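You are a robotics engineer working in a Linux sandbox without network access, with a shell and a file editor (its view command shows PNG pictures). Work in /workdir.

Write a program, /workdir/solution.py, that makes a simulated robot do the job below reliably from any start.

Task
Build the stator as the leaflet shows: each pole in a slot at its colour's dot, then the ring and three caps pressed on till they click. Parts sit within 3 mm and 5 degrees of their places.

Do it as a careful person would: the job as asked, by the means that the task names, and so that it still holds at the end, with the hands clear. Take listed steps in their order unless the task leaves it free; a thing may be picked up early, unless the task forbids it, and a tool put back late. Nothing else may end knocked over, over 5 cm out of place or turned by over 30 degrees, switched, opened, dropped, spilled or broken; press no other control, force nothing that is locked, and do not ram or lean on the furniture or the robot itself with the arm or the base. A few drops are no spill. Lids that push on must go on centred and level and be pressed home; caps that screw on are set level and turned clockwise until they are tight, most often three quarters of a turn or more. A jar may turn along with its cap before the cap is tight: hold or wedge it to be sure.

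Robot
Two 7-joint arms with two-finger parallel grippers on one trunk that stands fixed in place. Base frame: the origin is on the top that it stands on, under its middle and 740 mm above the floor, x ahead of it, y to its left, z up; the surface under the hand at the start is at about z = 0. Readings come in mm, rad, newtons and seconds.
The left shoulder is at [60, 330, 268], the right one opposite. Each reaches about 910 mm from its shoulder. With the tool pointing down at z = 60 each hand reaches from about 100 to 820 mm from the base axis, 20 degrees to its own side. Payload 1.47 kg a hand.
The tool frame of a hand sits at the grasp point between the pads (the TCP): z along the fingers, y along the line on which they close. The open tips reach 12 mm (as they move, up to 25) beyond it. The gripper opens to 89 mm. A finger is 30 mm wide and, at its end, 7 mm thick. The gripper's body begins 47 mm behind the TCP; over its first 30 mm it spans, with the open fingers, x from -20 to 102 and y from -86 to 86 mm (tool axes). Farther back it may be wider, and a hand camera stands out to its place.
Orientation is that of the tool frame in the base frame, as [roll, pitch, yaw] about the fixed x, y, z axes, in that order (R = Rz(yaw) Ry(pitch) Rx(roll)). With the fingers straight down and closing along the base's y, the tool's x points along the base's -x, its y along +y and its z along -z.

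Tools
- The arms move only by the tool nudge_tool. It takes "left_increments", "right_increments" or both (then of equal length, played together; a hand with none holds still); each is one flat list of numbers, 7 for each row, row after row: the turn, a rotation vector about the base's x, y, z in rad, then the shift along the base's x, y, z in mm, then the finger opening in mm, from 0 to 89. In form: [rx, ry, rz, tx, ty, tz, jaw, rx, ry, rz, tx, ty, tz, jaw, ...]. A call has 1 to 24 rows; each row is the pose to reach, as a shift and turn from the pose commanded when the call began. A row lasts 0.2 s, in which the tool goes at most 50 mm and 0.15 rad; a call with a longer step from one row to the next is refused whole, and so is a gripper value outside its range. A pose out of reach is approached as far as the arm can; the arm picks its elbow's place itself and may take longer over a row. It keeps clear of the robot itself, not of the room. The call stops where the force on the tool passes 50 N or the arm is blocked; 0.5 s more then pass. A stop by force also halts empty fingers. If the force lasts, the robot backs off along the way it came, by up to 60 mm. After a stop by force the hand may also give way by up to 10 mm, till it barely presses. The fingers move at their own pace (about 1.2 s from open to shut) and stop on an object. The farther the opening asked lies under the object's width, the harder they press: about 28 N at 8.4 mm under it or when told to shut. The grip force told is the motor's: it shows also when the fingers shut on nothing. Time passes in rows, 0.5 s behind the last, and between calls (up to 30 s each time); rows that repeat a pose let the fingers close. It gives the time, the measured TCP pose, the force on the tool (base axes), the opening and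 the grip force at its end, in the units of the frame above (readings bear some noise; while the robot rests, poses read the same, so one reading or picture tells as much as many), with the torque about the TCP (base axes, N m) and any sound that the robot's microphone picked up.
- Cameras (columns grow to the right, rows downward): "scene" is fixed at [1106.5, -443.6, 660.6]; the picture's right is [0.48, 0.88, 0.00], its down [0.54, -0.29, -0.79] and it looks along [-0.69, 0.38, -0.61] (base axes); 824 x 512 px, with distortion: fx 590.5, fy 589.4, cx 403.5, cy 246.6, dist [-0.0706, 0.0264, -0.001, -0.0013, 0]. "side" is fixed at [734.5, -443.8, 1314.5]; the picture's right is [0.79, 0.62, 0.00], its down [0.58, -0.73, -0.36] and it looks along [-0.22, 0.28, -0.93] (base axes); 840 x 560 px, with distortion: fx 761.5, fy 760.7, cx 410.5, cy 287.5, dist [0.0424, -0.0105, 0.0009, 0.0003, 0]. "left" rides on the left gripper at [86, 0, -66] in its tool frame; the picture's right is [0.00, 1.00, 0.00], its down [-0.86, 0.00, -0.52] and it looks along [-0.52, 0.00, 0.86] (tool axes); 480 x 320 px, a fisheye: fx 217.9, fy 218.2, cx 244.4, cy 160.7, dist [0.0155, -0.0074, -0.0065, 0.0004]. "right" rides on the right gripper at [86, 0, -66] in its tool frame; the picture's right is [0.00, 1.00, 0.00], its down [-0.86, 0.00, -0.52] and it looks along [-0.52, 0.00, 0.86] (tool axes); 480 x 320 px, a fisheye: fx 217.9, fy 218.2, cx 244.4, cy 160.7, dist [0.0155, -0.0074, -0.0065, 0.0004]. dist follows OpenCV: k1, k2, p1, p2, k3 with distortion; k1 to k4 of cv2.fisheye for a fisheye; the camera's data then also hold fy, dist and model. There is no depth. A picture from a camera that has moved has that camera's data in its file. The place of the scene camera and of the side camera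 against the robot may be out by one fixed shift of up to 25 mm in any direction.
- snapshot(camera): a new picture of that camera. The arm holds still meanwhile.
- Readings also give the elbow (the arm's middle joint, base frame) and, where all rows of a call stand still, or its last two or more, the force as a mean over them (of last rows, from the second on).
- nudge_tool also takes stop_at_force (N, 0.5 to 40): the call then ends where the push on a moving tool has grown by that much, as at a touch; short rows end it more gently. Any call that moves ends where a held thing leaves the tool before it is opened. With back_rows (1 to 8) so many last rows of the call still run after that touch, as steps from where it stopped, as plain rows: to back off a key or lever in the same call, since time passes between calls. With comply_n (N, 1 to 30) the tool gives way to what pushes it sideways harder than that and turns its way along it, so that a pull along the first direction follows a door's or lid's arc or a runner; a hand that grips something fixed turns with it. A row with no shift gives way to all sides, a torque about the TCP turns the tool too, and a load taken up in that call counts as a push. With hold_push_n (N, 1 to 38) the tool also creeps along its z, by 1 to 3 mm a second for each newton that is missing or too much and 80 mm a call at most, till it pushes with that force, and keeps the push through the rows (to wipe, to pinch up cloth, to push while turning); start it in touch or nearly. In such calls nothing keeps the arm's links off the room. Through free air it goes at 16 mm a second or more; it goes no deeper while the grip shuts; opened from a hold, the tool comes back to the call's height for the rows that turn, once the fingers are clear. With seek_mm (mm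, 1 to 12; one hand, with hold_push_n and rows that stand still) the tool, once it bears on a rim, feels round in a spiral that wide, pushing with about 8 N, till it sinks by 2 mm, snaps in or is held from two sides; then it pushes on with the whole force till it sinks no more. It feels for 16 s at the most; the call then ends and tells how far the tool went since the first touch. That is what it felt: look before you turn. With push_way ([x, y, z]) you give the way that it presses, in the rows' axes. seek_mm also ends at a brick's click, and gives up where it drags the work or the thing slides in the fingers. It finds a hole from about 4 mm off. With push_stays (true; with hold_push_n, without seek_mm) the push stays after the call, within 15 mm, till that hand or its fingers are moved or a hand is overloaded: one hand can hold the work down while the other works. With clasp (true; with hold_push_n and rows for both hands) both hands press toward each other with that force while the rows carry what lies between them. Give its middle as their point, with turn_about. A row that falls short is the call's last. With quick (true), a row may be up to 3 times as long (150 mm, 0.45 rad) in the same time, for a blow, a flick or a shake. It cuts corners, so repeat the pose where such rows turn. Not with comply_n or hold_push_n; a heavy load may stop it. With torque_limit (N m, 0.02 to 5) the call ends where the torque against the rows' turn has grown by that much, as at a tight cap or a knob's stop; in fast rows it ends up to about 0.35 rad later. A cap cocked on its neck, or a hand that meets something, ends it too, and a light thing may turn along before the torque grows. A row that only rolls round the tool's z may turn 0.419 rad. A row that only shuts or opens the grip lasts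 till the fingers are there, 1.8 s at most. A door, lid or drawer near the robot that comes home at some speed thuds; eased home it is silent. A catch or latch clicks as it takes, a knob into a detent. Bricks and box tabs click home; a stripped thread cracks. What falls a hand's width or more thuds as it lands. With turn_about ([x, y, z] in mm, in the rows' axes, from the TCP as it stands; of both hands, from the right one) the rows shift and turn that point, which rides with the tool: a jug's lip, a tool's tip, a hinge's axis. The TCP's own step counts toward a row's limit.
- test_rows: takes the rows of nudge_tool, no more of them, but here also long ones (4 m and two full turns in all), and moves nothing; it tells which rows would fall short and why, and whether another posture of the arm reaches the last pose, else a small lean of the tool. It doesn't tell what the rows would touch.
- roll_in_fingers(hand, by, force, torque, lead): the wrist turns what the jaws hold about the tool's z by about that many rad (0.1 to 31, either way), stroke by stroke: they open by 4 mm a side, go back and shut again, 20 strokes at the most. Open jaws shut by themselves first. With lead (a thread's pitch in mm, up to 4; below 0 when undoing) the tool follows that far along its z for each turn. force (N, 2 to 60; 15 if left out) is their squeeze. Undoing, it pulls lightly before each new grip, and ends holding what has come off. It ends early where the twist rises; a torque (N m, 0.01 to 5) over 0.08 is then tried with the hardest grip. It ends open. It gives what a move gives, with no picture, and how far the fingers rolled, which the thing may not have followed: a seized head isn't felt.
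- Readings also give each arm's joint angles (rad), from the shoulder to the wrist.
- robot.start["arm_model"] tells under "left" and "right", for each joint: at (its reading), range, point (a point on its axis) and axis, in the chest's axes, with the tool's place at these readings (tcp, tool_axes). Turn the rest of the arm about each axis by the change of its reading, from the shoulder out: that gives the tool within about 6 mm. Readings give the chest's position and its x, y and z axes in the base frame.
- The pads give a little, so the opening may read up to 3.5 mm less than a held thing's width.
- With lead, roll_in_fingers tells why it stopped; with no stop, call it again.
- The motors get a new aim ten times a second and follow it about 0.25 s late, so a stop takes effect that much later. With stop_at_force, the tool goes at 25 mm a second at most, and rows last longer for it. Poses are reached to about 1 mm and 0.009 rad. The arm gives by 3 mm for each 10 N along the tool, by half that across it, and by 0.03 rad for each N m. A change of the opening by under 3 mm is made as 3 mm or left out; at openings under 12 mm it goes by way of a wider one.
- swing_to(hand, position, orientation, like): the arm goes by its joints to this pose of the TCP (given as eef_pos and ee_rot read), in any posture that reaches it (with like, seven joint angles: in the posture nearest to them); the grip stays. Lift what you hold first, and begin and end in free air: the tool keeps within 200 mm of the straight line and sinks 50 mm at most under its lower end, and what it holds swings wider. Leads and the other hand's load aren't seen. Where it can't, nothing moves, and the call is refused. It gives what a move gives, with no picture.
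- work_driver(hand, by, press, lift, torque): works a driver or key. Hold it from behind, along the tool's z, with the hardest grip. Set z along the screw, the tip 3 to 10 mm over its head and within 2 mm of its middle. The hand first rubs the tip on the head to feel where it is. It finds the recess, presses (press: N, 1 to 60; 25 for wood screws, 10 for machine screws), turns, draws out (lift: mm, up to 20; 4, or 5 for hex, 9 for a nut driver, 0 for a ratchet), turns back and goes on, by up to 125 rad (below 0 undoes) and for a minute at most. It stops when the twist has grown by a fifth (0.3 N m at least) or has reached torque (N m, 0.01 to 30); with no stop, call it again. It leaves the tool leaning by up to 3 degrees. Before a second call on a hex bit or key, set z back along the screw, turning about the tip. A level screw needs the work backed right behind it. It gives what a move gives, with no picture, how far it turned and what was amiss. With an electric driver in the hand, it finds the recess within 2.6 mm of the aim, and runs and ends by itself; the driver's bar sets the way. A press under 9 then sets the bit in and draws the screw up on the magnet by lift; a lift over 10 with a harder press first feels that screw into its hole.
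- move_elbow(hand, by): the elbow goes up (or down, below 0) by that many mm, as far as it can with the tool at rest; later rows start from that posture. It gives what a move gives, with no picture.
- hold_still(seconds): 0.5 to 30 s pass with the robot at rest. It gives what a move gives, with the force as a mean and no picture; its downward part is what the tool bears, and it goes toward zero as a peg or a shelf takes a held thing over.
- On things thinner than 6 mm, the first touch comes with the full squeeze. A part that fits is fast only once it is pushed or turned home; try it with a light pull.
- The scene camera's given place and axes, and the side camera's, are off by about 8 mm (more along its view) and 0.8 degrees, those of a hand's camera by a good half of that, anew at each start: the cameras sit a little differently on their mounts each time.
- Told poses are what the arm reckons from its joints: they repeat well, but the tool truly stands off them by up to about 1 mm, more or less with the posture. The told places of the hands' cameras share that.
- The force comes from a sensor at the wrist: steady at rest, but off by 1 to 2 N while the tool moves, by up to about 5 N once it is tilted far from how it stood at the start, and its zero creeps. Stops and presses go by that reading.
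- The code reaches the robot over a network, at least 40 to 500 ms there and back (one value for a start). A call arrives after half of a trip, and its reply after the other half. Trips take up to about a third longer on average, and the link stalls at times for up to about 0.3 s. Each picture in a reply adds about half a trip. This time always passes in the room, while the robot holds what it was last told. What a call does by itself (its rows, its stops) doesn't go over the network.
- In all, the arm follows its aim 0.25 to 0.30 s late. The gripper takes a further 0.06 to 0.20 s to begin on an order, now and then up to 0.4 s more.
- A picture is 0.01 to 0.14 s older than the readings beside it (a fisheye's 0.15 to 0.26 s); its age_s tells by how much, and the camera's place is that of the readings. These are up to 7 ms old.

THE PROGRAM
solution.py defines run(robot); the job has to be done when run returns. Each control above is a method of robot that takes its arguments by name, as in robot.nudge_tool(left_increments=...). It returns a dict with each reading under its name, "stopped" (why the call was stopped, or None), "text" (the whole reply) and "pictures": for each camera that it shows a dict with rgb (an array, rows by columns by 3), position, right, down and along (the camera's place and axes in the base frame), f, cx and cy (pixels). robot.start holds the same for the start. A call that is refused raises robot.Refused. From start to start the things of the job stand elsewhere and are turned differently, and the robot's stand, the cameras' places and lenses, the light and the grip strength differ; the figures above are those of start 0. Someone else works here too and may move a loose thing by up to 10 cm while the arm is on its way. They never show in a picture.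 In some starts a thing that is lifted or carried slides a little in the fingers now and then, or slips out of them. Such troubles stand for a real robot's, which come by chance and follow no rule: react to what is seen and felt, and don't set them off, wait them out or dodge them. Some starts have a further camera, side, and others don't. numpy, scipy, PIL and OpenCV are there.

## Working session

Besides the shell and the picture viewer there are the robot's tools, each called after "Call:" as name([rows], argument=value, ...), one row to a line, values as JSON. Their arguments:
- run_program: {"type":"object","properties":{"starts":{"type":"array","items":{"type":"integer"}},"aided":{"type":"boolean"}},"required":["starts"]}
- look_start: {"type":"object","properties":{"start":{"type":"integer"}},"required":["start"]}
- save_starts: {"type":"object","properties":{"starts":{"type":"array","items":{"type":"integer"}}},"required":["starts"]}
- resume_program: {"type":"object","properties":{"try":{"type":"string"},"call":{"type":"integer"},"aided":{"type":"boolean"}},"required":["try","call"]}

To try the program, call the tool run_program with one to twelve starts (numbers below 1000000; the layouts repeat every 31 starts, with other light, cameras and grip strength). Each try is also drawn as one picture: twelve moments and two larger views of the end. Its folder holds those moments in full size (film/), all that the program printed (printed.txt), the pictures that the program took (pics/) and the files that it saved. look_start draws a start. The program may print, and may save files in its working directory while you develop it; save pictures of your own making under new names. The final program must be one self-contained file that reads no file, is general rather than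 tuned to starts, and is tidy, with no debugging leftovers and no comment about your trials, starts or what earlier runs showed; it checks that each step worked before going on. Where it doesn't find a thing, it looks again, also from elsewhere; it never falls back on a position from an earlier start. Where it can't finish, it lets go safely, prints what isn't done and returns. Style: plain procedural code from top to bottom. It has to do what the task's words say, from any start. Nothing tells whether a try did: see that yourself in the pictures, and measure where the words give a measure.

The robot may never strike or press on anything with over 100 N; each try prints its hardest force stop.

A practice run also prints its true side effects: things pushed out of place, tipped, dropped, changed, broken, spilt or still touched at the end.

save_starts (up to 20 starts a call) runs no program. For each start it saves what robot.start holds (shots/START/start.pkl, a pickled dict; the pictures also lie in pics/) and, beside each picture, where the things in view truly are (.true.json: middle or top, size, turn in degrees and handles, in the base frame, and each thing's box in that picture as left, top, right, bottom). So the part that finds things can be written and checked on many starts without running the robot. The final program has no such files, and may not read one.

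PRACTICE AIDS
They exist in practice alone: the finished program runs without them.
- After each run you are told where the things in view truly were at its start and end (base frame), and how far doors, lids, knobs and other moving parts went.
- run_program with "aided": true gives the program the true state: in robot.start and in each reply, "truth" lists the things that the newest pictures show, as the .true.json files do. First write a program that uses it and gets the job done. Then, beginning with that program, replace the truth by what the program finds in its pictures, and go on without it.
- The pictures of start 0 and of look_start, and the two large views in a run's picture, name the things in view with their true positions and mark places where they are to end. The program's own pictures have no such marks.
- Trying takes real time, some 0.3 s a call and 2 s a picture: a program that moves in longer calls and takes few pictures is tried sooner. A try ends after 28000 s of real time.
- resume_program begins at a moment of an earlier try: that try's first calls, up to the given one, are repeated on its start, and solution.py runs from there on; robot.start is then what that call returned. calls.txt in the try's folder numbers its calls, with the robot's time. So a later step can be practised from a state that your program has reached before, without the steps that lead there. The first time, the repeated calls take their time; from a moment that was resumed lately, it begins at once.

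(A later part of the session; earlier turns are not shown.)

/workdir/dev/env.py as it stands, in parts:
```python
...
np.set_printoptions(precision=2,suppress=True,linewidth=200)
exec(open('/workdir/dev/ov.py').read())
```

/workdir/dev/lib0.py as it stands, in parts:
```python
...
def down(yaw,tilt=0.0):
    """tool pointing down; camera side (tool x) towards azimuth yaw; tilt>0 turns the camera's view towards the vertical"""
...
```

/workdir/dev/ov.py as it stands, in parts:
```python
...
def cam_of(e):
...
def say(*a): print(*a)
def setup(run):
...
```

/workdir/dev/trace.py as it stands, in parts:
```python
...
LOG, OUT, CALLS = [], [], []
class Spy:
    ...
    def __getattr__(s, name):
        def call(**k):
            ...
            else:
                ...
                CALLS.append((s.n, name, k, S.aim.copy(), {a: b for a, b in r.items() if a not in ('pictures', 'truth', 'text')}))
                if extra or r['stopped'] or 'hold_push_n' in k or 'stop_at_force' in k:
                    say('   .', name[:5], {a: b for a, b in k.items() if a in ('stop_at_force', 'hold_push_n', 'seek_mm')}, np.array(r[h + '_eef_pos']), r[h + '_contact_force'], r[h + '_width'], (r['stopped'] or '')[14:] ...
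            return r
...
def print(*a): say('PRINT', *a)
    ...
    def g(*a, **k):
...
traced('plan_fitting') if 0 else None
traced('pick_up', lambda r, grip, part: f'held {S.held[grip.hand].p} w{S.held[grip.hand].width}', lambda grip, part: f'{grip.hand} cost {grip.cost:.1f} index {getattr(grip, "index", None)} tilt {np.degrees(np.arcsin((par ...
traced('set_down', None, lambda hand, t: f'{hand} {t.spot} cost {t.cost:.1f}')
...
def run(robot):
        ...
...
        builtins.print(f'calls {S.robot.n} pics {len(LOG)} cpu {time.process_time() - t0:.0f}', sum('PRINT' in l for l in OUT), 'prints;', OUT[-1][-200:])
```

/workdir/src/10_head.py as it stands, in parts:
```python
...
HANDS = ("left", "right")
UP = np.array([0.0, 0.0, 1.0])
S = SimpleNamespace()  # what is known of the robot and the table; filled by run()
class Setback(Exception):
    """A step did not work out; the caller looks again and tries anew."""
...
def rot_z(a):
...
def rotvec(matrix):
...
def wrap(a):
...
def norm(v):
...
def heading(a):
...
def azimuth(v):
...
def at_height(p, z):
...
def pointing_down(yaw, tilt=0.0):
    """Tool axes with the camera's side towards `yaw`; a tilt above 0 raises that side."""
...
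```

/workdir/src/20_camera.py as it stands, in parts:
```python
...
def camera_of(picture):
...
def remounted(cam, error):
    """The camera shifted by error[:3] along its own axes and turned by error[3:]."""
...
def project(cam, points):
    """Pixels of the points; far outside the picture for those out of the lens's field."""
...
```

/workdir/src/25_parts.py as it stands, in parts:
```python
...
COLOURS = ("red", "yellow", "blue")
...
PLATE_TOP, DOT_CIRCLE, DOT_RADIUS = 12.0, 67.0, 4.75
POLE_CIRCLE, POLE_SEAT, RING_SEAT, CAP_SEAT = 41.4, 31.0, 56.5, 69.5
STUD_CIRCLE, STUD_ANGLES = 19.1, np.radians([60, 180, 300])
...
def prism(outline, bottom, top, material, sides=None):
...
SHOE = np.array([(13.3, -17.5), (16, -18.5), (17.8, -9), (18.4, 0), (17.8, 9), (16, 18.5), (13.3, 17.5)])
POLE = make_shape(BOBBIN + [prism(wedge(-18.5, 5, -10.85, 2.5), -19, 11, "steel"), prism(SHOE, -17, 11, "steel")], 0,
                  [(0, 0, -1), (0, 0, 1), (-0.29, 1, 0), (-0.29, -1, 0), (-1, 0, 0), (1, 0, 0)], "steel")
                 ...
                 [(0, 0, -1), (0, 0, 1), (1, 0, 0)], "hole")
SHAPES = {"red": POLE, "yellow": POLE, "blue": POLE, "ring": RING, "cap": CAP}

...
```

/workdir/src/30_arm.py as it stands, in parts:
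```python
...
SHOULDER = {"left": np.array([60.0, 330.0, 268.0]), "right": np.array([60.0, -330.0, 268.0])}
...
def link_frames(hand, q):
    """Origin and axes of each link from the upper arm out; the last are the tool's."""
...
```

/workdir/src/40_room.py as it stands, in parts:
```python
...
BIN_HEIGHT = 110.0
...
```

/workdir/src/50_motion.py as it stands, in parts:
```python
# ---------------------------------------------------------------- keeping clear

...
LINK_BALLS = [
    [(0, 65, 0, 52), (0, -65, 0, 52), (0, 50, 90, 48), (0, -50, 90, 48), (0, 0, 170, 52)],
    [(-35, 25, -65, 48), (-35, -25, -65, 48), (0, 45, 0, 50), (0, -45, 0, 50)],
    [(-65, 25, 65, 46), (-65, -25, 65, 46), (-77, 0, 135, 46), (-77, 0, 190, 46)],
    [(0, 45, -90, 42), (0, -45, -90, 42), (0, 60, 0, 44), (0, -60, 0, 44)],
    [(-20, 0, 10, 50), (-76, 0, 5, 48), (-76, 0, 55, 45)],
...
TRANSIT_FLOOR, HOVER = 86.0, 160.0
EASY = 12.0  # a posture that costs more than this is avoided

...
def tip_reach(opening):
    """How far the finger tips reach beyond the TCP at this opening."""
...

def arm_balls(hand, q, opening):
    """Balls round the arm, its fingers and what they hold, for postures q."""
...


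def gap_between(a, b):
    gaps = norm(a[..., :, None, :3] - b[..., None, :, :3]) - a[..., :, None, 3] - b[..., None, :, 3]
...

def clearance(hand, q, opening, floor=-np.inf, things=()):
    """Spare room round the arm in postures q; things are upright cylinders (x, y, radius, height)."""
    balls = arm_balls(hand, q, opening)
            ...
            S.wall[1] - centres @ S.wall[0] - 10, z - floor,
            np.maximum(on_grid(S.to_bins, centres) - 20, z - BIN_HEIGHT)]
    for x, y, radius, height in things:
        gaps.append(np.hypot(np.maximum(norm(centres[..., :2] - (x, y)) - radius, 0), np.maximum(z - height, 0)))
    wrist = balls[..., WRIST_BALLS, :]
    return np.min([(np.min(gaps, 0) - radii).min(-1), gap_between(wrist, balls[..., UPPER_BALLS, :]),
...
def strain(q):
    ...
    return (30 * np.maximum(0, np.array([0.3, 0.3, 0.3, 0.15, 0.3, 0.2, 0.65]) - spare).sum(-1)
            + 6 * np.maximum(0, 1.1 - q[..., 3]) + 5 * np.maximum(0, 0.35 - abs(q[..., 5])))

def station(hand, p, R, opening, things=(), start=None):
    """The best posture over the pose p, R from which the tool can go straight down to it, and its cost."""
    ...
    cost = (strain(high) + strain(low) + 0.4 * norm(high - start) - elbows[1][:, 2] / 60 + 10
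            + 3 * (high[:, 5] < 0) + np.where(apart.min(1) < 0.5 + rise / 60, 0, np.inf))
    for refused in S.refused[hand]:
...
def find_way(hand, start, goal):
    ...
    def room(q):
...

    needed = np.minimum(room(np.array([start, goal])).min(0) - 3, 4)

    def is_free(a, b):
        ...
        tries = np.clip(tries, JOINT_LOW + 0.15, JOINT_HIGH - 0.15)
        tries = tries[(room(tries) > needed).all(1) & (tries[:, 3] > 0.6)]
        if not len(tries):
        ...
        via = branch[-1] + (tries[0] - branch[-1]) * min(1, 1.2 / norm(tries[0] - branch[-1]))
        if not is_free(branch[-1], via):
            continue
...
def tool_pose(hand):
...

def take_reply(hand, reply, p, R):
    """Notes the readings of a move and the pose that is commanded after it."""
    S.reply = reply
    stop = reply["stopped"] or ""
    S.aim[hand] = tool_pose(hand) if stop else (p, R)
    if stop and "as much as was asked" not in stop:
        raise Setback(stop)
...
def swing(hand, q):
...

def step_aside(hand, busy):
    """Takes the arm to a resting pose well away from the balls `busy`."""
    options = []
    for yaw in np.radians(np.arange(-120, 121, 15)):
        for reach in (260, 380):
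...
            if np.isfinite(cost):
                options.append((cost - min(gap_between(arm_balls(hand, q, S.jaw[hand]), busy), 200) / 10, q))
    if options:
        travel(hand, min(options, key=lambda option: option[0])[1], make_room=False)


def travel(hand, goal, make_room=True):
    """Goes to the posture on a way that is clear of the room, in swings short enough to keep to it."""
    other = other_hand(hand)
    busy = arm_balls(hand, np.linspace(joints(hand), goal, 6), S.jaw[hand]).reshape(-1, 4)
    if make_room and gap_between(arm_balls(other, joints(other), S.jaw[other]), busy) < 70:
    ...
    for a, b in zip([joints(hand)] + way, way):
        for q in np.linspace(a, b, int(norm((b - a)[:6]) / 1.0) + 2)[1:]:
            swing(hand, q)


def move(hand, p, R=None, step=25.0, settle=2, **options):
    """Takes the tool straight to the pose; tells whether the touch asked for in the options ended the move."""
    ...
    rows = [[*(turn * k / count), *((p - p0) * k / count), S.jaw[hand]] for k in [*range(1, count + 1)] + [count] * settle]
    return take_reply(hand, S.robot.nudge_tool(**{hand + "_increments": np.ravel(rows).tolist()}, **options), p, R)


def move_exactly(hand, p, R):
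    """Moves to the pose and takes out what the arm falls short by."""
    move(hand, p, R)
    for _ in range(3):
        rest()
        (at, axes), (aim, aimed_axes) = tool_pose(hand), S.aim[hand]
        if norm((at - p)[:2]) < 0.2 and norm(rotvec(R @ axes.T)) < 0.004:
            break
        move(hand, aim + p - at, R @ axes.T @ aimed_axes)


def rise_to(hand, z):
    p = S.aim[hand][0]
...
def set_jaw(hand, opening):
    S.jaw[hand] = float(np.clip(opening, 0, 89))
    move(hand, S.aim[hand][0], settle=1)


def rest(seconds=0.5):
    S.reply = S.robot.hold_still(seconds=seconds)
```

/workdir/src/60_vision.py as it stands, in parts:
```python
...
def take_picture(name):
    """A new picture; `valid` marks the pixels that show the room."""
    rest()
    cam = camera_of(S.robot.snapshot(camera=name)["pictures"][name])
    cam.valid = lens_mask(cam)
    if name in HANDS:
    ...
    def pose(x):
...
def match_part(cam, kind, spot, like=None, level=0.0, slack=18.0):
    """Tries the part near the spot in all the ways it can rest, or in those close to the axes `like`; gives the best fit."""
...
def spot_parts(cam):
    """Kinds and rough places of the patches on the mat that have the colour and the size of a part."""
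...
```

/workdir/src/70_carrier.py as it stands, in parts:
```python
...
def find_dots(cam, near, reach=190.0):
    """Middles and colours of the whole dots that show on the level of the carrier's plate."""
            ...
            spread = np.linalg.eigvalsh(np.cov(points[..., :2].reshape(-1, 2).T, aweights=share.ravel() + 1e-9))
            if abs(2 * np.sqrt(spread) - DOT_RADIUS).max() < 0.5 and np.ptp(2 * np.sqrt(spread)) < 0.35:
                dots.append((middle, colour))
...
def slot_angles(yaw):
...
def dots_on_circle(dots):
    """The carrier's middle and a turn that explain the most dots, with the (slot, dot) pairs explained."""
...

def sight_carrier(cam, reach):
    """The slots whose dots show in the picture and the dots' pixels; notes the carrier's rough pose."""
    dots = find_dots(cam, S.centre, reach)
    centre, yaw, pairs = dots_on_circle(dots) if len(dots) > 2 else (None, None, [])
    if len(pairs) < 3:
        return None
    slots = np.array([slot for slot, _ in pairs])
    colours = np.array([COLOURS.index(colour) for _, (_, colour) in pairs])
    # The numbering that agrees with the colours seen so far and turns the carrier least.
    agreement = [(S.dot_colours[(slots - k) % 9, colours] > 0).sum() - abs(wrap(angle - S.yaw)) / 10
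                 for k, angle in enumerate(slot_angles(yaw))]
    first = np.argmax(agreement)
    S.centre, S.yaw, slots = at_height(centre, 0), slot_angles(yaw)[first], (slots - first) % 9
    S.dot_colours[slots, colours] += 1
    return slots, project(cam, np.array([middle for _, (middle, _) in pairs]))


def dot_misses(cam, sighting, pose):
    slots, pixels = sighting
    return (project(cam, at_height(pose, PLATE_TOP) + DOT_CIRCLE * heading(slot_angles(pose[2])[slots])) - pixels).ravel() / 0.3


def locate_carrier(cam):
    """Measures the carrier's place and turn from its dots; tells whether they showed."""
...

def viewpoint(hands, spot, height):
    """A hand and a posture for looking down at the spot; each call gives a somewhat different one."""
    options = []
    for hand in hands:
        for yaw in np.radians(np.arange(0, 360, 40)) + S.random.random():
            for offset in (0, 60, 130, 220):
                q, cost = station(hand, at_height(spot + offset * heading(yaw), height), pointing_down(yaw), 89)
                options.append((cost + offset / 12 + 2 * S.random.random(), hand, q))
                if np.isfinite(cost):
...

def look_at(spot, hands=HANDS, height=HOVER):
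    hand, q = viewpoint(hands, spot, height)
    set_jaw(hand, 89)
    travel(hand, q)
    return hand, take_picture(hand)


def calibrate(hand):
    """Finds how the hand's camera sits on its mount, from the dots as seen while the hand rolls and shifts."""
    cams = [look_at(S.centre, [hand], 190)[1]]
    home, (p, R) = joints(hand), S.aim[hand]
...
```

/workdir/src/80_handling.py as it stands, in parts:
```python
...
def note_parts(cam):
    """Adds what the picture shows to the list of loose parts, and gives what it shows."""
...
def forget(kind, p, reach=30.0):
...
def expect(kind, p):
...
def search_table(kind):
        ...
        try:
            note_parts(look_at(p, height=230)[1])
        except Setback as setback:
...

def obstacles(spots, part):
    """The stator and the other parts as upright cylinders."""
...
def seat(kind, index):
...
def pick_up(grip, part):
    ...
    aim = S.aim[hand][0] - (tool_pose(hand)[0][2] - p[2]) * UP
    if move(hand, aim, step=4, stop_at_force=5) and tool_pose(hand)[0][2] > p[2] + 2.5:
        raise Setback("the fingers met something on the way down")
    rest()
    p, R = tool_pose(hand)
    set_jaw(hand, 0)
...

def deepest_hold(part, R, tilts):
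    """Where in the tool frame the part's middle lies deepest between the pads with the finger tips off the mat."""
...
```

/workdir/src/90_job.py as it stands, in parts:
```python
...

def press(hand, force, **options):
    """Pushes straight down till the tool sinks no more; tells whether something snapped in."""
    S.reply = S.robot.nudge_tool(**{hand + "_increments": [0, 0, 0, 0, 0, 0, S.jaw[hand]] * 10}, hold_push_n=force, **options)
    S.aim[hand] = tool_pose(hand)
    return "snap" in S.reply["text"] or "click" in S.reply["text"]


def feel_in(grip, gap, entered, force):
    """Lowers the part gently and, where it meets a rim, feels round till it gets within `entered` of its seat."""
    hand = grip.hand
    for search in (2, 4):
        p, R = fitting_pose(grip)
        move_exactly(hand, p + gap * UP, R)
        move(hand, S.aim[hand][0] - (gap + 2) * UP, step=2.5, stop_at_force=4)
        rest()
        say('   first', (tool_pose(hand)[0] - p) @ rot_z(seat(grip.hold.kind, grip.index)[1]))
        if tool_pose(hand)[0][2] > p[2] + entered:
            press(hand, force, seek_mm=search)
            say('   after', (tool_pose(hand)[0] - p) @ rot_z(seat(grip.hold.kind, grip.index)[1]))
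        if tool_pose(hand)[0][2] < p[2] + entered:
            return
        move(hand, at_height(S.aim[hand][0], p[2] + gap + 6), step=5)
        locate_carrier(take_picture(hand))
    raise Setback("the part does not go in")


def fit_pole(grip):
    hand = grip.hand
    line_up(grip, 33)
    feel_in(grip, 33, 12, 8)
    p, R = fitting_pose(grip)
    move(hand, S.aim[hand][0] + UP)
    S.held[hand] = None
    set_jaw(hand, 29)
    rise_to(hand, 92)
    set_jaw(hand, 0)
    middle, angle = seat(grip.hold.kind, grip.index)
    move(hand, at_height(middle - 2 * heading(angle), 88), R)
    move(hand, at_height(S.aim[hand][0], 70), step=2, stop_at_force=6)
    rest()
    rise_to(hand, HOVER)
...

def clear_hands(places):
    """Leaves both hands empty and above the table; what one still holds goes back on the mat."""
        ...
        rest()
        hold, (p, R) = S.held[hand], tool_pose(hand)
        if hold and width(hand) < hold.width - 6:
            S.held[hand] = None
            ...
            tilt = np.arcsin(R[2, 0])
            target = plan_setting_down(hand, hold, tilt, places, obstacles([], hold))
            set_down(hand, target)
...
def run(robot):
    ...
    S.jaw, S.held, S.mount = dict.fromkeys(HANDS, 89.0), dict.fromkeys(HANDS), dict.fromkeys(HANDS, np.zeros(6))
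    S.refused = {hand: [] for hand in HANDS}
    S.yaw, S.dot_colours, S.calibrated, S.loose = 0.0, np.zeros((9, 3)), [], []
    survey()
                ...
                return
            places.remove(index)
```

```bash
cd /workdir; cat > dev/sub.py <<'E'
def sub(f,a,b):
    f='/workdir/src/'+f if '/' not in f else f
    s=open(f).read();assert s.count(a)>=1,(f,a);open(f,'w').write(s.replace(a,b))
def swap(f,a,b,new):
    f='/workdir/src/'+f;s=open(f).read();i=s.index(a);j=s.index(b,i+1) if b else len(s);open(f,'w').write(s[:i]+new+s[j:])
E
python - <<'E'
exec(open('dev/sub.py').read())
sub('25_parts.py','-10.85, 2.5), -19, 11, "steel"), prism(SHOE, -17, 11,','-10.85, 2.5), -13, 11, "steel"), prism(SHOE, -13, 11,')
sub('25_parts.py','= 41.4, 31.0','= 41.9, 31.0')
# ---- motion
swap('50_motion.py','def arm_balls','def gap_between','''def finger_balls(opening):
    half, tip = opening / 2, tip_reach(opening)
    return [(x, side * (half + y), tip - z, r) for side in (-1, 1)
            for x, y, z, r in ((-9, 4, 8, 7), (9, 4, 8, 7), (0, 10, 32, 17), (0, 18, 68, 24))]


def arm_balls(hand, q, opening):
    """Balls round the arm, its fingers and what they hold, for postures q."""
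    held = S.held[hand]
    tool = LINK_BALLS[-1] + finger_balls(opening) + ([(*held.p, SHAPES[held.kind].radius)] if held else [])
    balls = []
    for (origin, axes), local in zip(link_frames(hand, q), LINK_BALLS[:-1] + [tool]):
        local = np.array(local, float)
        centres = origin[..., None, :] + local[:, :3] @ np.swapaxes(axes, -1, -2)
        balls.append(np.concatenate([centres, np.broadcast_to(local[:, 3:], centres.shape[:-1] + (1,))], -1))
    return np.concatenate(balls, -2)


def distance_to(things, points):
    """Distance of the points from the nearest of the things, which are upright cylinders (x, y, radius, height)."""
    things = np.reshape(things, (-1, 4))
    beside = norm(points[..., None, :2] - things[:, :2]) - things[:, 2]
    return np.hypot(np.maximum(beside, 0), np.maximum(points[..., 2:] - things[:, 3], 0)).min(-1, initial=np.inf)


''')
sub('50_motion.py','''    """Spare room round the arm in postures q; things are upright cylinders (x, y, radius, height)."""''','''    """Spare room round the arm in postures q."""''')
sub('50_motion.py','''z - BIN_HEIGHT)]
    for x, y, radius, height in things:
        gaps.append(np.hypot(np.maximum(norm(centres[..., :2] - (x, y)) - radius, 0), np.maximum(z - height, 0)))
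''','''z - BIN_HEIGHT), distance_to(things, centres)]
''')
sub('50_motion.py','3 * (high[:, 5] < 0)','4 * (high[:, 5] < 0)')
sub('50_motion.py','''(tries[:, 3] > 0.6)]''','''(tries[:, 3] > 0.6)]''')
sub('50_motion.py','''        if not is_free(branch[-1], via):''','''        if abs(via[5]) < STRAIGHT_WRIST or not is_free(branch[-1], via):''')
sub('50_motion.py','''    needed = np.minimum(room(np.array([start, goal])).min(0) - 3, 4)
''','''    if room(goal)[3] < 0:
        return None
    needed = np.minimum(room(np.array([start, goal])).min(0) - 3, 4)
''')
sub('50_motion.py','''        for q in np.linspace(a, b, int(norm((b - a)[:6]) / 1.0) + 2)[1:]:
            swing(hand, q)
''','''        for q in np.linspace(a, b, int(norm((b - a)[:6])) + 2)[1:-1]:
            if abs(q[5]) > STRAIGHT_WRIST:
                swing(hand, q)
        swing(hand, b)
''')
sub('50_motion.py','EASY = 12.0','STRAIGHT_WRIST = 0.4  # no swing should start or end with the sixth joint bent less than this\nEASY = 12.0')
sub('50_motion.py','5 * np.maximum(0, 0.35 - abs(q[..., 5])))','20 * np.maximum(0, STRAIGHT_WRIST - abs(q[..., 5])))')
swap('50_motion.py','def step_aside','def travel','''def step_aside(hand, busy):
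    """Takes the arm to a resting pose well away from the balls `busy`."""
    options = []
    for yaw in np.radians(np.arange(-120, 121, 15)):
        for reach in (260, 380):
            q, cost = station(hand, at_height(SHOULDER[hand] + reach * heading(yaw), 340), pointing_down(yaw), S.jaw[hand])
            if np.isfinite(cost):
                options.append((cost - min(gap_between(arm_balls(hand, q, S.jaw[hand]), busy), 200) / 10, q))
    for _, q in sorted(options, key=lambda option: option[0])[:4]:
        try:
            return travel(hand, q, make_room=False)
        except Setback as setback:
            print(f"Making room: {setback}.")


''')
swap('50_motion.py','def move_exactly','def rise_to','''def move_exactly(hand, p, R):
    """Moves to the pose and takes out what the arm falls short by."""
    move(hand, p, R)
    at, axes = tool_pose(hand)
    if norm(at - p) > 0.6 or norm(rotvec(R @ axes.T)) > 0.008:
        move(hand, 2 * p - at, R @ axes.T @ R)


''')
sub('60_vision.py','''    rest()
    cam = camera_of(''','''    if not S.settled:
        rest()
    cam = camera_of(''')
sub('50_motion.py','''    S.reply = reply
    stop = reply["stopped"] or ""
''','''    stop = reply["stopped"] or ""
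    S.reply, S.settled = reply, settled and not stop
''')
sub('50_motion.py','def take_reply(hand, reply, p, R):','def take_reply(hand, reply, p, R, settled):')
sub('50_motion.py','take_reply(hand, reply, p, R)\n','take_reply(hand, reply, p, R, False)\n')
sub('50_motion.py','''    return take_reply(hand, S.robot.nudge_tool(**{hand + "_increments": np.ravel(rows).tolist()}, **options), p, R)''','''    reply = S.robot.nudge_tool(**{hand + "_increments": np.ravel(rows).tolist()}, **options)
    return take_reply(hand, reply, p, R, True)''')
sub('50_motion.py','''    S.jaw[hand] = float(np.clip(opening, 0, 89))
    move(hand, S.aim[hand][0], settle=1)
''','''    if S.jaw[hand] != min(opening, 89):
        S.jaw[hand] = float(min(opening, 89))
        move(hand, S.aim[hand][0], settle=1)
''')
sub('50_motion.py','''def rest(seconds=0.5):
    S.reply = S.robot.hold_still(seconds=seconds)''','''def rest():
    S.reply, S.settled = S.robot.hold_still(seconds=0.5), True''')
# ---- carrier
swap('70_carrier.py','def sight_carrier','def dot_misses','''def sight_carrier(cam, reach):
    """The slots whose dots show in the picture and the dots' pixels; notes the carrier's rough pose."""
    dots = find_dots(cam, S.centre, reach)
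    centre, yaw, pairs = dots_on_circle(dots) if len(dots) > 1 else (None, None, [])
    if len(pairs) < 3:
        # Two dots will do where they lie as expected.
        centre, yaw = at_height(S.centre, PLATE_TOP), S.yaw
        pairs = [(slot, dot) for slot, angle in enumerate(slot_angles(yaw)) for dot in dots
                 if norm(centre + DOT_CIRCLE * heading(angle) - dot[0]) < 4]
        if len(pairs) < 2 or not S.calibrated:
            return None
    slots = np.array([slot for slot, _ in pairs])
    colours = np.array([COLOURS.index(colour) for _, (_, colour) in pairs])
    # The numbering that goes with the colours seen so far and turns the carrier least.
    unlike = S.dot_colours < S.dot_colours.max(1, keepdims=True)
    first = np.argmin([unlike[(slots - k) % 9, colours].sum() + abs(wrap(angle - S.yaw)) / 10
                       for k, angle in enumerate(slot_angles(yaw))])
    S.centre, S.yaw, slots = at_height(centre, 0), wrap(slot_angles(yaw)[first]), (slots - first) % 9
    S.dot_colours[slots, colours] += 1
    return slots, project(cam, np.array([middle for _, (middle, _) in pairs]))


''')
sub('70_carrier.py','''            if abs(2 * np.sqrt(spread) - DOT_RADIUS).max() < 0.5 and np.ptp(2 * np.sqrt(spread)) < 0.35:''','''            pixel = norm(middle - cam.origin) ** 2 / (cam.origin[2] - PLATE_TOP) / cam.focal[0]
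            if abs(2 * np.sqrt(spread) - DOT_RADIUS).max() < 0.3 + 0.25 * pixel and np.ptp(2 * np.sqrt(spread)) < 0.15 + 0.25 * pixel:''')
sub('70_carrier.py','''def viewpoint(hands, spot, height):
    """A hand and a posture for looking down at the spot; each call gives a somewhat different one."""
    options = []
    for hand in hands:
        for yaw in np.radians(np.arange(0, 360, 40)) + S.random.random():
            for offset in (0, 60, 130, 220):
''','''def viewpoint(hands, spot, height, sides):
    """A hand and a posture for looking down at the spot, from one of the sides if any are given."""
    options = []
    for hand in hands:
        for yaw in sides or np.radians(np.arange(0, 360, 40)) + S.random.random():
            for offset in (50, 20, 100) if sides else (0, 60, 130, 220):
''')
sub('70_carrier.py','''def look_at(spot, hands=HANDS, height=HOVER):
    hand, q = viewpoint(hands, spot, height)
    set_jaw(hand, 89)
    travel(hand, q)
    return hand, take_picture(hand)
''','''def look_at(spot, hands=HANDS, height=HOVER, sides=()):
    hand, q = viewpoint(hands, spot, height, sides)
    if S.jaw[hand] < 60:
        set_jaw(hand, 70)
    travel(hand, q)
    return take_picture(hand)
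''')
sub('70_carrier.py','look_at(S.centre, [hand], 190)[1]','look_at(S.centre, [hand], 190)')
sub('70_carrier.py','pointing_down(yaw), 89)\n                options.append((cost + offset / 12 + 2 * S.random.random(), hand, q))','pointing_down(yaw), 89)\n                options.append((cost + offset / 12 + 2 * S.random.random() + 5 * (hand not in S.calibrated), hand, q))')
# ---- handling
sub('80_handling.py','look_at(p, height=230)[1]','look_at(p, height=230)')
swap('80_handling.py','def obstacles','# ------','''def obstacles(spots=(), part=None):
    """The stator and the loose parts other than this one as upright cylinders."""
    things = [(*S.centre[:2], radius, height) for radius, height in ((74, PLATE_TOP), (29, 42), (12, 64))]
    for kind, index in S.fitted:
        middle = seat(kind, index)[0]
        things.append((*middle[:2], GIRTH.get(kind, 19), middle[2] + HALF_HEIGHT.get(kind, 18)))
    return things + [(*spot.p[:2], GIRTH.get(spot.kind, 19), 2 * HALF_HEIGHT.get(spot.kind, 18)) for spot in spots
                     if spot.distance < 400 and norm((spot.p - part.p)[:2]) > (40 if spot.kind == part.kind != "cap" else 12)]


def lies(part):
    return abs(part.R[2, 2]) < 0.7


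def find_part(kind):
    """Measures a loose part of this kind from close by."""
    for _ in range(12):
        if all(spot.kind != kind for spot in S.loose):
            search_table(kind)
        hint = max((spot for spot in S.loose if spot.kind == kind), key=lambda spot: spot.trust, default=None)
        if hint is None:
            break
        place = hint.p
        cam = look_at(place)
        forget(kind, place, 1.0)
        spots = note_parts(cam)
        near = [spot.p for spot in spots if spot.kind == kind and norm(spot.p - place) < 130]
        for p in sorted(near, key=lambda p: norm(p - place)) or [place]:
            part = match_part(cam, kind, p)
            if part:
                expect(kind, part.p)
                if lies(part):  # which end is which shows only from one of them
                    axis = azimuth(part.R[:, 2])
                    part = match_part(look_at(part.p, sides=(axis, axis + np.pi)), kind, part.p) or part
                part.things = obstacles(spots, part)
                return part
            forget(kind, p)
    raise Setback("no such part shows on the mat")


''')
sub('25_parts.py','SHAPES = {','GIRTH, HALF_HEIGHT = {"cap": 7, "ring": 30}, {"cap": 9, "ring": 13}\nSHAPES = {')
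sub('80_handling.py','''    if move(hand, aim, step=4, stop_at_force=5) and tool_pose(hand)[0][2] > p[2] + 2.5:
        raise Setback("the fingers met something on the way down")
    rest()
''','''    if move(hand, aim, step=4, stop_at_force=5) and tool_pose(hand)[0][2] > p[2] + 2.5:
        raise Setback("the fingers met something on the way down")
''')
swap('80_handling.py','def deepest_hold',None,'''def deepest_hold(part, R, tilts, opening):
    """Where in the tool frame the part's middle lies deepest between the pads with the fingers touching nothing."""
    shape, axes = SHAPES[part.kind], R.T @ part.R
    along, depth = np.reshape(np.meshgrid(np.arange(-12, 12.1), np.arange(-8, 12.1, 0.5)), (2, -1))
    middles = np.stack([along, 0 * along, tip_reach(np.ptp(shape.corners @ axes[1])) - depth], 1)
    score = np.minimum(15 - abs(along), depth) + 0.3 * shape.radius - 3 - 0.02 * abs(along)
    for tilt, spare in zip(tilts, (1.2, 0.0)):
        height = -(shape.corners @ (pointing_down(0, tilt) @ axes)[2]).min()
        score[15 * abs(np.sin(tilt)) + along * np.sin(tilt) + depth * np.cos(tilt) > height - spare] = 0
    balls = np.array(finger_balls(opening))
    score[(distance_to(part.things, part.p + (balls[:, :3] - middles[:, None]) @ R.T) < balls[:, 3] + 1).any(1)] = 0
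    return middles[np.argmax(score)], score.max()


def plan_moving(part, ways, places):
    """The best grip among the ways (the tool's yaw, its tilts at the start and the end) and where to set the part down."""
    grips = []
    for yaw, tilts in ways:
        R = pointing_down(yaw, tilts[0])
        across = np.ptp(SHAPES[part.kind].corners @ part.R.T @ R[:, 1])
        for play in (24, 10):
            middle, depth = deepest_hold(part, R, tilts, min(across + play, 89))
            for hand in HANDS if depth > 1.5 else []:
                grip = plan_grip(hand, part, R, middle, min(across + play, 89))
                grip.tilt = tilts[1]
                grip.cost += (3 * tilts[0] ** 2 + 10 / depth + 30 / play + 4 * (hand not in S.calibrated)
                              + 3 * (part.kind in COLOURS) * abs(grip.hold.R[1, 1]))
                grips.append(grip)
            if depth > 10:
                break
    plans = [(grip, plan_setting_down(grip.hand, grip.hold, grip.tilt, places, part.things, grip.q))
             for grip in sorted(grips, key=lambda grip: grip.cost)[:4] if grip.cost < 3 * EASY]
    return min((plan for plan in plans if np.isfinite(plan[1].cost)), key=lambda plan: plan[0].cost + plan[1].cost, default=None)


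def rearrange(part, places):
    """Moves a part that cannot be fitted from where it is to a better place, if it can with a quarter turn towards upright."""
    count = 4 if part.kind in COLOURS or lies(part) else 12
    yaws = azimuth(part.R[:, 2 if lies(part) else 0]) + np.arange(count) * 2 * np.pi / count
    plan = None
    if part.R[2, 2] < 0.7:
        # The end on the camera's side rises as the tilt grows.
        rising, sinking = (yaws[:1], yaws[2:3]) if lies(part) else (yaws, yaws)
        turns = [(-0.26, 0.96), (-0.14, 1.04)]
        plan = plan_moving(part, [(yaw, tilts) for yaw in rising for tilts in turns]
                           + [(yaw, tilts[::-1]) for yaw in sinking for tilts in turns], places)
    plan = plan or plan_moving(part, [(yaw, (tilt, tilt)) for yaw in yaws for tilt in (0, 0.35, 0.6, 0.87)], places)
    if plan is None:
        raise Setback("no hand can take the part where it lies")
    pick_up(plan[0], part)
    set_down(plan[0].hand, plan[1])
''')
# ---- job
swap('90_job.py','def press','def clear_hands','''def press(hand, force, **options):
    """Pushes straight down till the tool sinks no more, then eases off; tells whether something snapped in."""
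    S.reply = S.robot.nudge_tool(**{hand + "_increments": [0, 0, 0, 0, 0, 0, S.jaw[hand]] * 10}, hold_push_n=force, **options)
    S.aim[hand], S.settled, heard = tool_pose(hand), False, S.reply["text"]
    if not S.reply["stopped"]:  # a touch makes the arm give way and rest where it is
        move(hand, S.aim[hand][0] - 24 * UP, step=1.5, stop_at_force=2)
        heard += S.reply["text"]
    return "snap" in heard or "click" in heard


def height_over(hand, p):
    return tool_pose(hand)[0][2] - p[2]


def feel_in(grip, gap, entered, force):
    """Lowers the part gently and, where it meets a rim, feels round till it gets within `entered` of its seat."""
    hand = grip.hand
    for search in (2, 2.5, 4):
        p, R = fitting_pose(grip)
        move_exactly(hand, p + gap * UP, R)
        move(hand, S.aim[hand][0] - (gap + 2) * UP, step=2.5, stop_at_force=4)
        say('   first', (tool_pose(hand)[0] - p) @ rot_z(seat(grip.hold.kind, grip.index)[1]))
        snapped = height_over(hand, p) > entered and press(hand, force, seek_mm=search)
        say('   after', (tool_pose(hand)[0] - p) @ rot_z(seat(grip.hold.kind, grip.index)[1]))
        if height_over(hand, p) < entered:
            return snapped
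        move(hand, at_height(S.aim[hand][0], p[2] + gap + 6), step=5)
        locate_carrier(take_picture(hand))
    raise Setback("the part does not go in")


def let_go(hand, opening):
    S.held[hand] = None
    set_jaw(hand, opening)


def fit_pole(grip):
    hand = grip.hand
    line_up(grip, 29)
    feel_in(grip, 29, 12, 8)
    move(hand, S.aim[hand][0] + UP)
    let_go(hand, 29)
    # The neighbours keep the finger tips from going all the way; the shut fingers push the pole home.
    rise_to(hand, 88)
    set_jaw(hand, 0)
    middle, angle = seat(grip.hold.kind, grip.index)
    move(hand, at_height(middle - 2.5 * heading(angle), 86), pointing_down(angle + grip.turn))
    move(hand, at_height(S.aim[hand][0], 68), step=2, stop_at_force=6)
    if tool_pose(hand)[0][2] > 76:
        press(hand, 15)
    say('   top', tool_pose(hand)[0][2])
    rise_to(hand, HOVER)


def fit_ring(grip):
    hand = grip.hand
    line_up(grip, 26)
    snapped = feel_in(grip, 26, 12, 10) or press(hand, 25)
    say('   snapped', snapped, height_over(hand, fitting_pose(grip)[0]))
    let_go(hand, 70)
    rise_to(hand, HOVER)


def fit_cap(grip):
    hand = grip.hand
    line_up(grip, 14)
    snapped = feel_in(grip, 14, 7, 8) or press(hand, 20)
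    say('   snapped', snapped, height_over(hand, fitting_pose(grip)[0]))
    let_go(hand, 22)
    rise_to(hand, HOVER)


''')
sub('90_job.py','obstacles([], hold)','obstacles()')
sub('90_job.py','''        rest()
        hold, (p, R)''','''        if not S.settled:
            rest()
        hold, (p, R)''')
sub('90_job.py','''            places.remove(index)''','''            places.remove(index)
            S.fitted.append((kind, index))''')
sub('90_job.py','''    S.refused = {hand: [] for hand in HANDS}
''','''    S.refused, S.settled, S.fitted = {hand: [] for hand in HANDS}, True, []
''')
sub('/workdir/dev/ov.py','S.key=0','S.key=0;S.fitted=[]')
sub('/workdir/dev/trace.py',"if extra or r['stopped'] or 'hold_push_n' in k or 'stop_at_force' in k:","if extra or 'hold_push_n' in k or r['stopped'] and 'as much as' not in r['stopped']:")
sub('/workdir/dev/trace.py',"f'held {S.held[grip.hand].p} w{S.held[grip.hand].width}'","f'held {S.held[grip.hand].p} w{S.held[grip.hand].width} clock {S.reply[\"clock\"]}'")
sub('/workdir/dev/trace.py',"r[h + '_width'], (","r[h + '_width'], r['clock'], (")
sub('/workdir/dev/trace.py',"sum('PRINT' in l for l in OUT), 'prints;', OUT[-1][-200:])","sum('PRINT' in l for l in OUT), 'prints;', OUT[-1][-100:])")
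E
cat > dev/t16.py <<'E'
exec(open('dev/env.py').read())
L=setup('012_start0');S.calibrated=[]
for a in (10,18,34):
    cams=[cam_of(e) for e in L[a:a+8]]
    views=[(cam,s) for cam in cams for s in [sight_carrier(cam,140)] if s]
    def misses(x): return np.concatenate([dot_misses(remounted(cam,x[:6]),s,x[6:]) for cam,s in views]+[x[:6]/(5,5,5,.01,.01,.01)])
    r=least_squares(misses,np.r_[np.zeros(6),S.centre[:2],S.yaw],loss='soft_l1');print(r.x,[len(s[0]) for c,s in views],np.percentile(abs(r.fun),[50,80,100]))
L=setup('012_start5');S.centre=np.array([281.7,307,0]);S.reply=L[-1]['st']
for e in L[-12:-6]:
    cam=cam_of(e);f=match_part(cam,'red',np.array([286,402,18.]));f.things=obstacles(spot_parts(cam),f);print(f.p,f.R[:,2],round(f.misfit,2),round(f.marked,2))
def pick_up(g,p): print('pick',g.hand,g.cost,g.hold.p,g.opening,g.tilt,(p.R@g.hold.R.T)[2,0])
def set_down(h,t): print(t.spot,t.cost)
t0=time.time();rearrange(f,[0,3]);print(time.time()-t0)
E
python dev/t16.py
```

```text
[ -2.6   -3.36   4.91   0.     0.    -0.01 472.59  45.64   0.2 ] [8, 7, 7, 8, 8, 9, 8, 7] [0.26 0.55 1.08]
[ -3.08  -3.93   4.85   0.     0.    -0.01 472.58  45.65   0.2 ] [8, 8, 7, 7, 7, 8, 8, 8] [0.32 0.62 1.09]
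[  2.58   2.56  -3.43   0.    -0.     0.01 472.    46.14   0.2 ] [8, 8, 8, 9, 7, 8, 8, 9] [0.28 0.52 1.2 ]
[287.62 402.44  18.5 ] [ 0.81  0.59 -0.  ] 0.16 1.0
[287.72 402.39  18.5 ] [ 0.81  0.59 -0.  ] 0.24 0.0
[286.54 401.05  18.5 ] [-0.8 -0.6  0. ] 0.26 0.0
[286.23 400.83  18.5 ] [-0.8 -0.6  0. ] 0.25 0.0
[288.09 401.99  18.5 ] [0.81 0.59 0.  ] 0.26 0.24
[286.59 401.32  18.5 ] [-0.8 -0.6  0. ] 0.22 0.0
pick left 15.475138417631307 [ 4.   0.  15.6] 61.000000000000014 0.96 -0.2570805518921551
[260. 680.   0.] 7.410420103309313
10.07075810432434
```

```bash
cd /workdir; ls; wc -l src/*.py; cat dev/build.sh; cat dev/trace.py; ls runs | tail -20
```

```text
dev
pics
runs
shots
solution.py
src
start0
view
   68 src/10_head.py
   58 src/20_camera.py
   73 src/25_parts.py
   48 src/30_arm.py
   76 src/40_room.py
  255 src/50_motion.py
  216 src/60_vision.py
  164 src/70_carrier.py
  254 src/80_handling.py
  181 src/90_job.py
 1393 total
#!/bin/bash
cd /workdir; python - "$@" <<'P'
import sys,glob
parts=[open(f).read().strip('\n') for f in sorted(glob.glob('src/*.py'))]
s='\n\n\n'.join(parts)+'\n'
for f in sys.argv[1:]: s+=open(f).read()
compile(s,'solution.py','exec');open('solution.py','w').write(s);print(len(s.split('\n')),'lines')
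P


# ---- development tracing
import pickle, time, zlib
np.set_printoptions(precision=1, suppress=True, linewidth=200)
LOG, OUT, CALLS = [], [], []
class Spy:
    def __init__(s, r): s.r, s.n, s.start, s.Refused = r, 0, r.start, r.Refused
    def __getattr__(s, name):
        def call(**k):
            s.n += 1
            try: r = getattr(s.r, name)(**k)
            except s.r.Refused as e:
                say('REFUSED', name, e, np.round(k.get('like', 0), 2).tolist(), {h: joints(h).round(2).tolist() for h in HANDS}); raise
            if name == 'snapshot':
                pic = dict(r['pictures'][k['camera']]); pic['rgb'] = cv2.imencode('.png', pic['rgb'])[1]
                LOG.append(dict(n=s.n, cam=k['camera'], pic=pic, truth=r.get('truth'), mount=dict(S.mount), st={a: b for a, b in S.reply.items() if a not in ('pictures', 'truth')}))
                S.truth = r.get('truth') or []
            else:
                extra = [l for l in r['text'].split('\n') if l and not l.startswith(('left_', 'right_', 'chest', 'clock', 'right joints', 'left joints', 'stopped', 'stops so'))]
                h = k.get('hand') or ('left' if 'left_increments' in k else 'right')
                CALLS.append((s.n, name, k, S.aim.copy(), {a: b for a, b in r.items() if a not in ('pictures', 'truth', 'text')}))
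                if extra or 'hold_push_n' in k or r['stopped'] and 'as much as' not in r['stopped']:
                    say('   .', name[:5], {a: b for a, b in k.items() if a in ('stop_at_force', 'hold_push_n', 'seek_mm')}, np.array(r[h + '_eef_pos']), r[h + '_contact_force'], r[h + '_width'], r['clock'], (r['stopped'] or '')[14:].split(':', 1)[-1][:160 if 'seek_mm' in k else 25], extra)
            return r
        return call
def say(*a): OUT.append(f'{S.robot.n:4d} ' + ' '.join(map(str, a)))
def print(*a): say('PRINT', *a)
def short(t): return f"{t['name'][:4]}{[round(x) for x in t['centre']]}y{t['yaw']:.0f}t{t['tilt']}"
def nearest(p, word=''):
    ts = [t for t in getattr(S, 'truth', []) if word in t['name']]
    return short(min(ts, key=lambda t: norm(np.array(t['centre'][:2]) - p[:2]))) if ts else ''
def traced(name, after=None, before=None):
    f = globals()[name]
    def g(*a, **k):
        if before: say(name, before(*a, **k))
        r = f(*a, **k)
        if after: say(name, '->', after(r, *a, **k))
        return r
    globals()[name] = g
traced('match_part', lambda r, cam, kind, spot, **k: (f'{kind} {r.p} y{np.degrees(azimuth(r.R[:, 0])):.1f} up{r.R[2, 2]:.1f} mis{r.misfit:.2f} mk{r.marked:.1f} li{r.likeness:.2f}' if r else f'{kind} NONE at {spot}') + ' ' + nearest(spot))
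traced('locate_carrier', lambda r, cam: f'{r} {S.centre[:2].round(2).tolist()} {np.degrees(S.yaw):.2f} ' + nearest(S.centre, 'carrier'))
traced('calibrate', lambda r, hand: f'{hand} {len(r)} {S.mount[hand][:3]} {S.mount[hand][3:] * 1000} {S.centre} {np.degrees(S.yaw):.1f} ' + nearest(S.centre, 'carrier'))
traced('survey', lambda r: f'key {S.key} {np.degrees(slot_angles(S.yaw)[S.key]):.0f} {(sum(key_scores(c) for c in r) * 10).round()} colours {np.argmax(S.dot_colours, 1)} {S.dot_colours.max(1).min()} leaflet {S.leaflet[0]} loose {[(s.kind[:2], int(s.trust)) for s in S.loose]}')
traced('plan_fitting') if 0 else None
traced('pick_up', lambda r, grip, part: f'held {S.held[grip.hand].p} w{S.held[grip.hand].width} clock {S.reply["clock"]}', lambda grip, part: f'{grip.hand} cost {grip.cost:.1f} index {getattr(grip, "index", None)} tilt {np.degrees(np.arcsin((part.R @ grip.hold.R.T)[2, 0])):.0f}>{np.degrees(getattr(grip, "tilt", 0)):.0f} {grip.hold.p}')
traced('set_down', None, lambda hand, t: f'{hand} {t.spot} cost {t.cost:.1f}')
traced('search_table', None, lambda kind: kind)
traced('install', lambda r, kind, places: f'==== {kind} {r} clock {S.reply["clock"]}')
_run = run
def run(robot):
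    import builtins, traceback
    t0 = time.process_time()
    try: _run(Spy(robot))
    except Exception: OUT.append(traceback.format_exc())
    finally:
        pickle.dump(LOG, open('log.pkl', 'wb')); pickle.dump(CALLS, open('calls.pkl', 'wb')); open('trace.txt', 'w').write('\n'.join(OUT) + '\n')
        builtins.print(f'calls {S.robot.n} pics {len(LOG)} cpu {time.process_time() - t0:.0f}', sum('PRINT' in l for l in OUT), 'prints;', OUT[-1][-100:])
003_start0
004_start0
005_start0
006_start1
006_start13
006_start17
006_start4
006_start8
006_start9
007_start0
008_start0
009_start0
009_start5
009_start6
010_start12
011_start12
012_start0
012_start2
012_start20
012_start5
```

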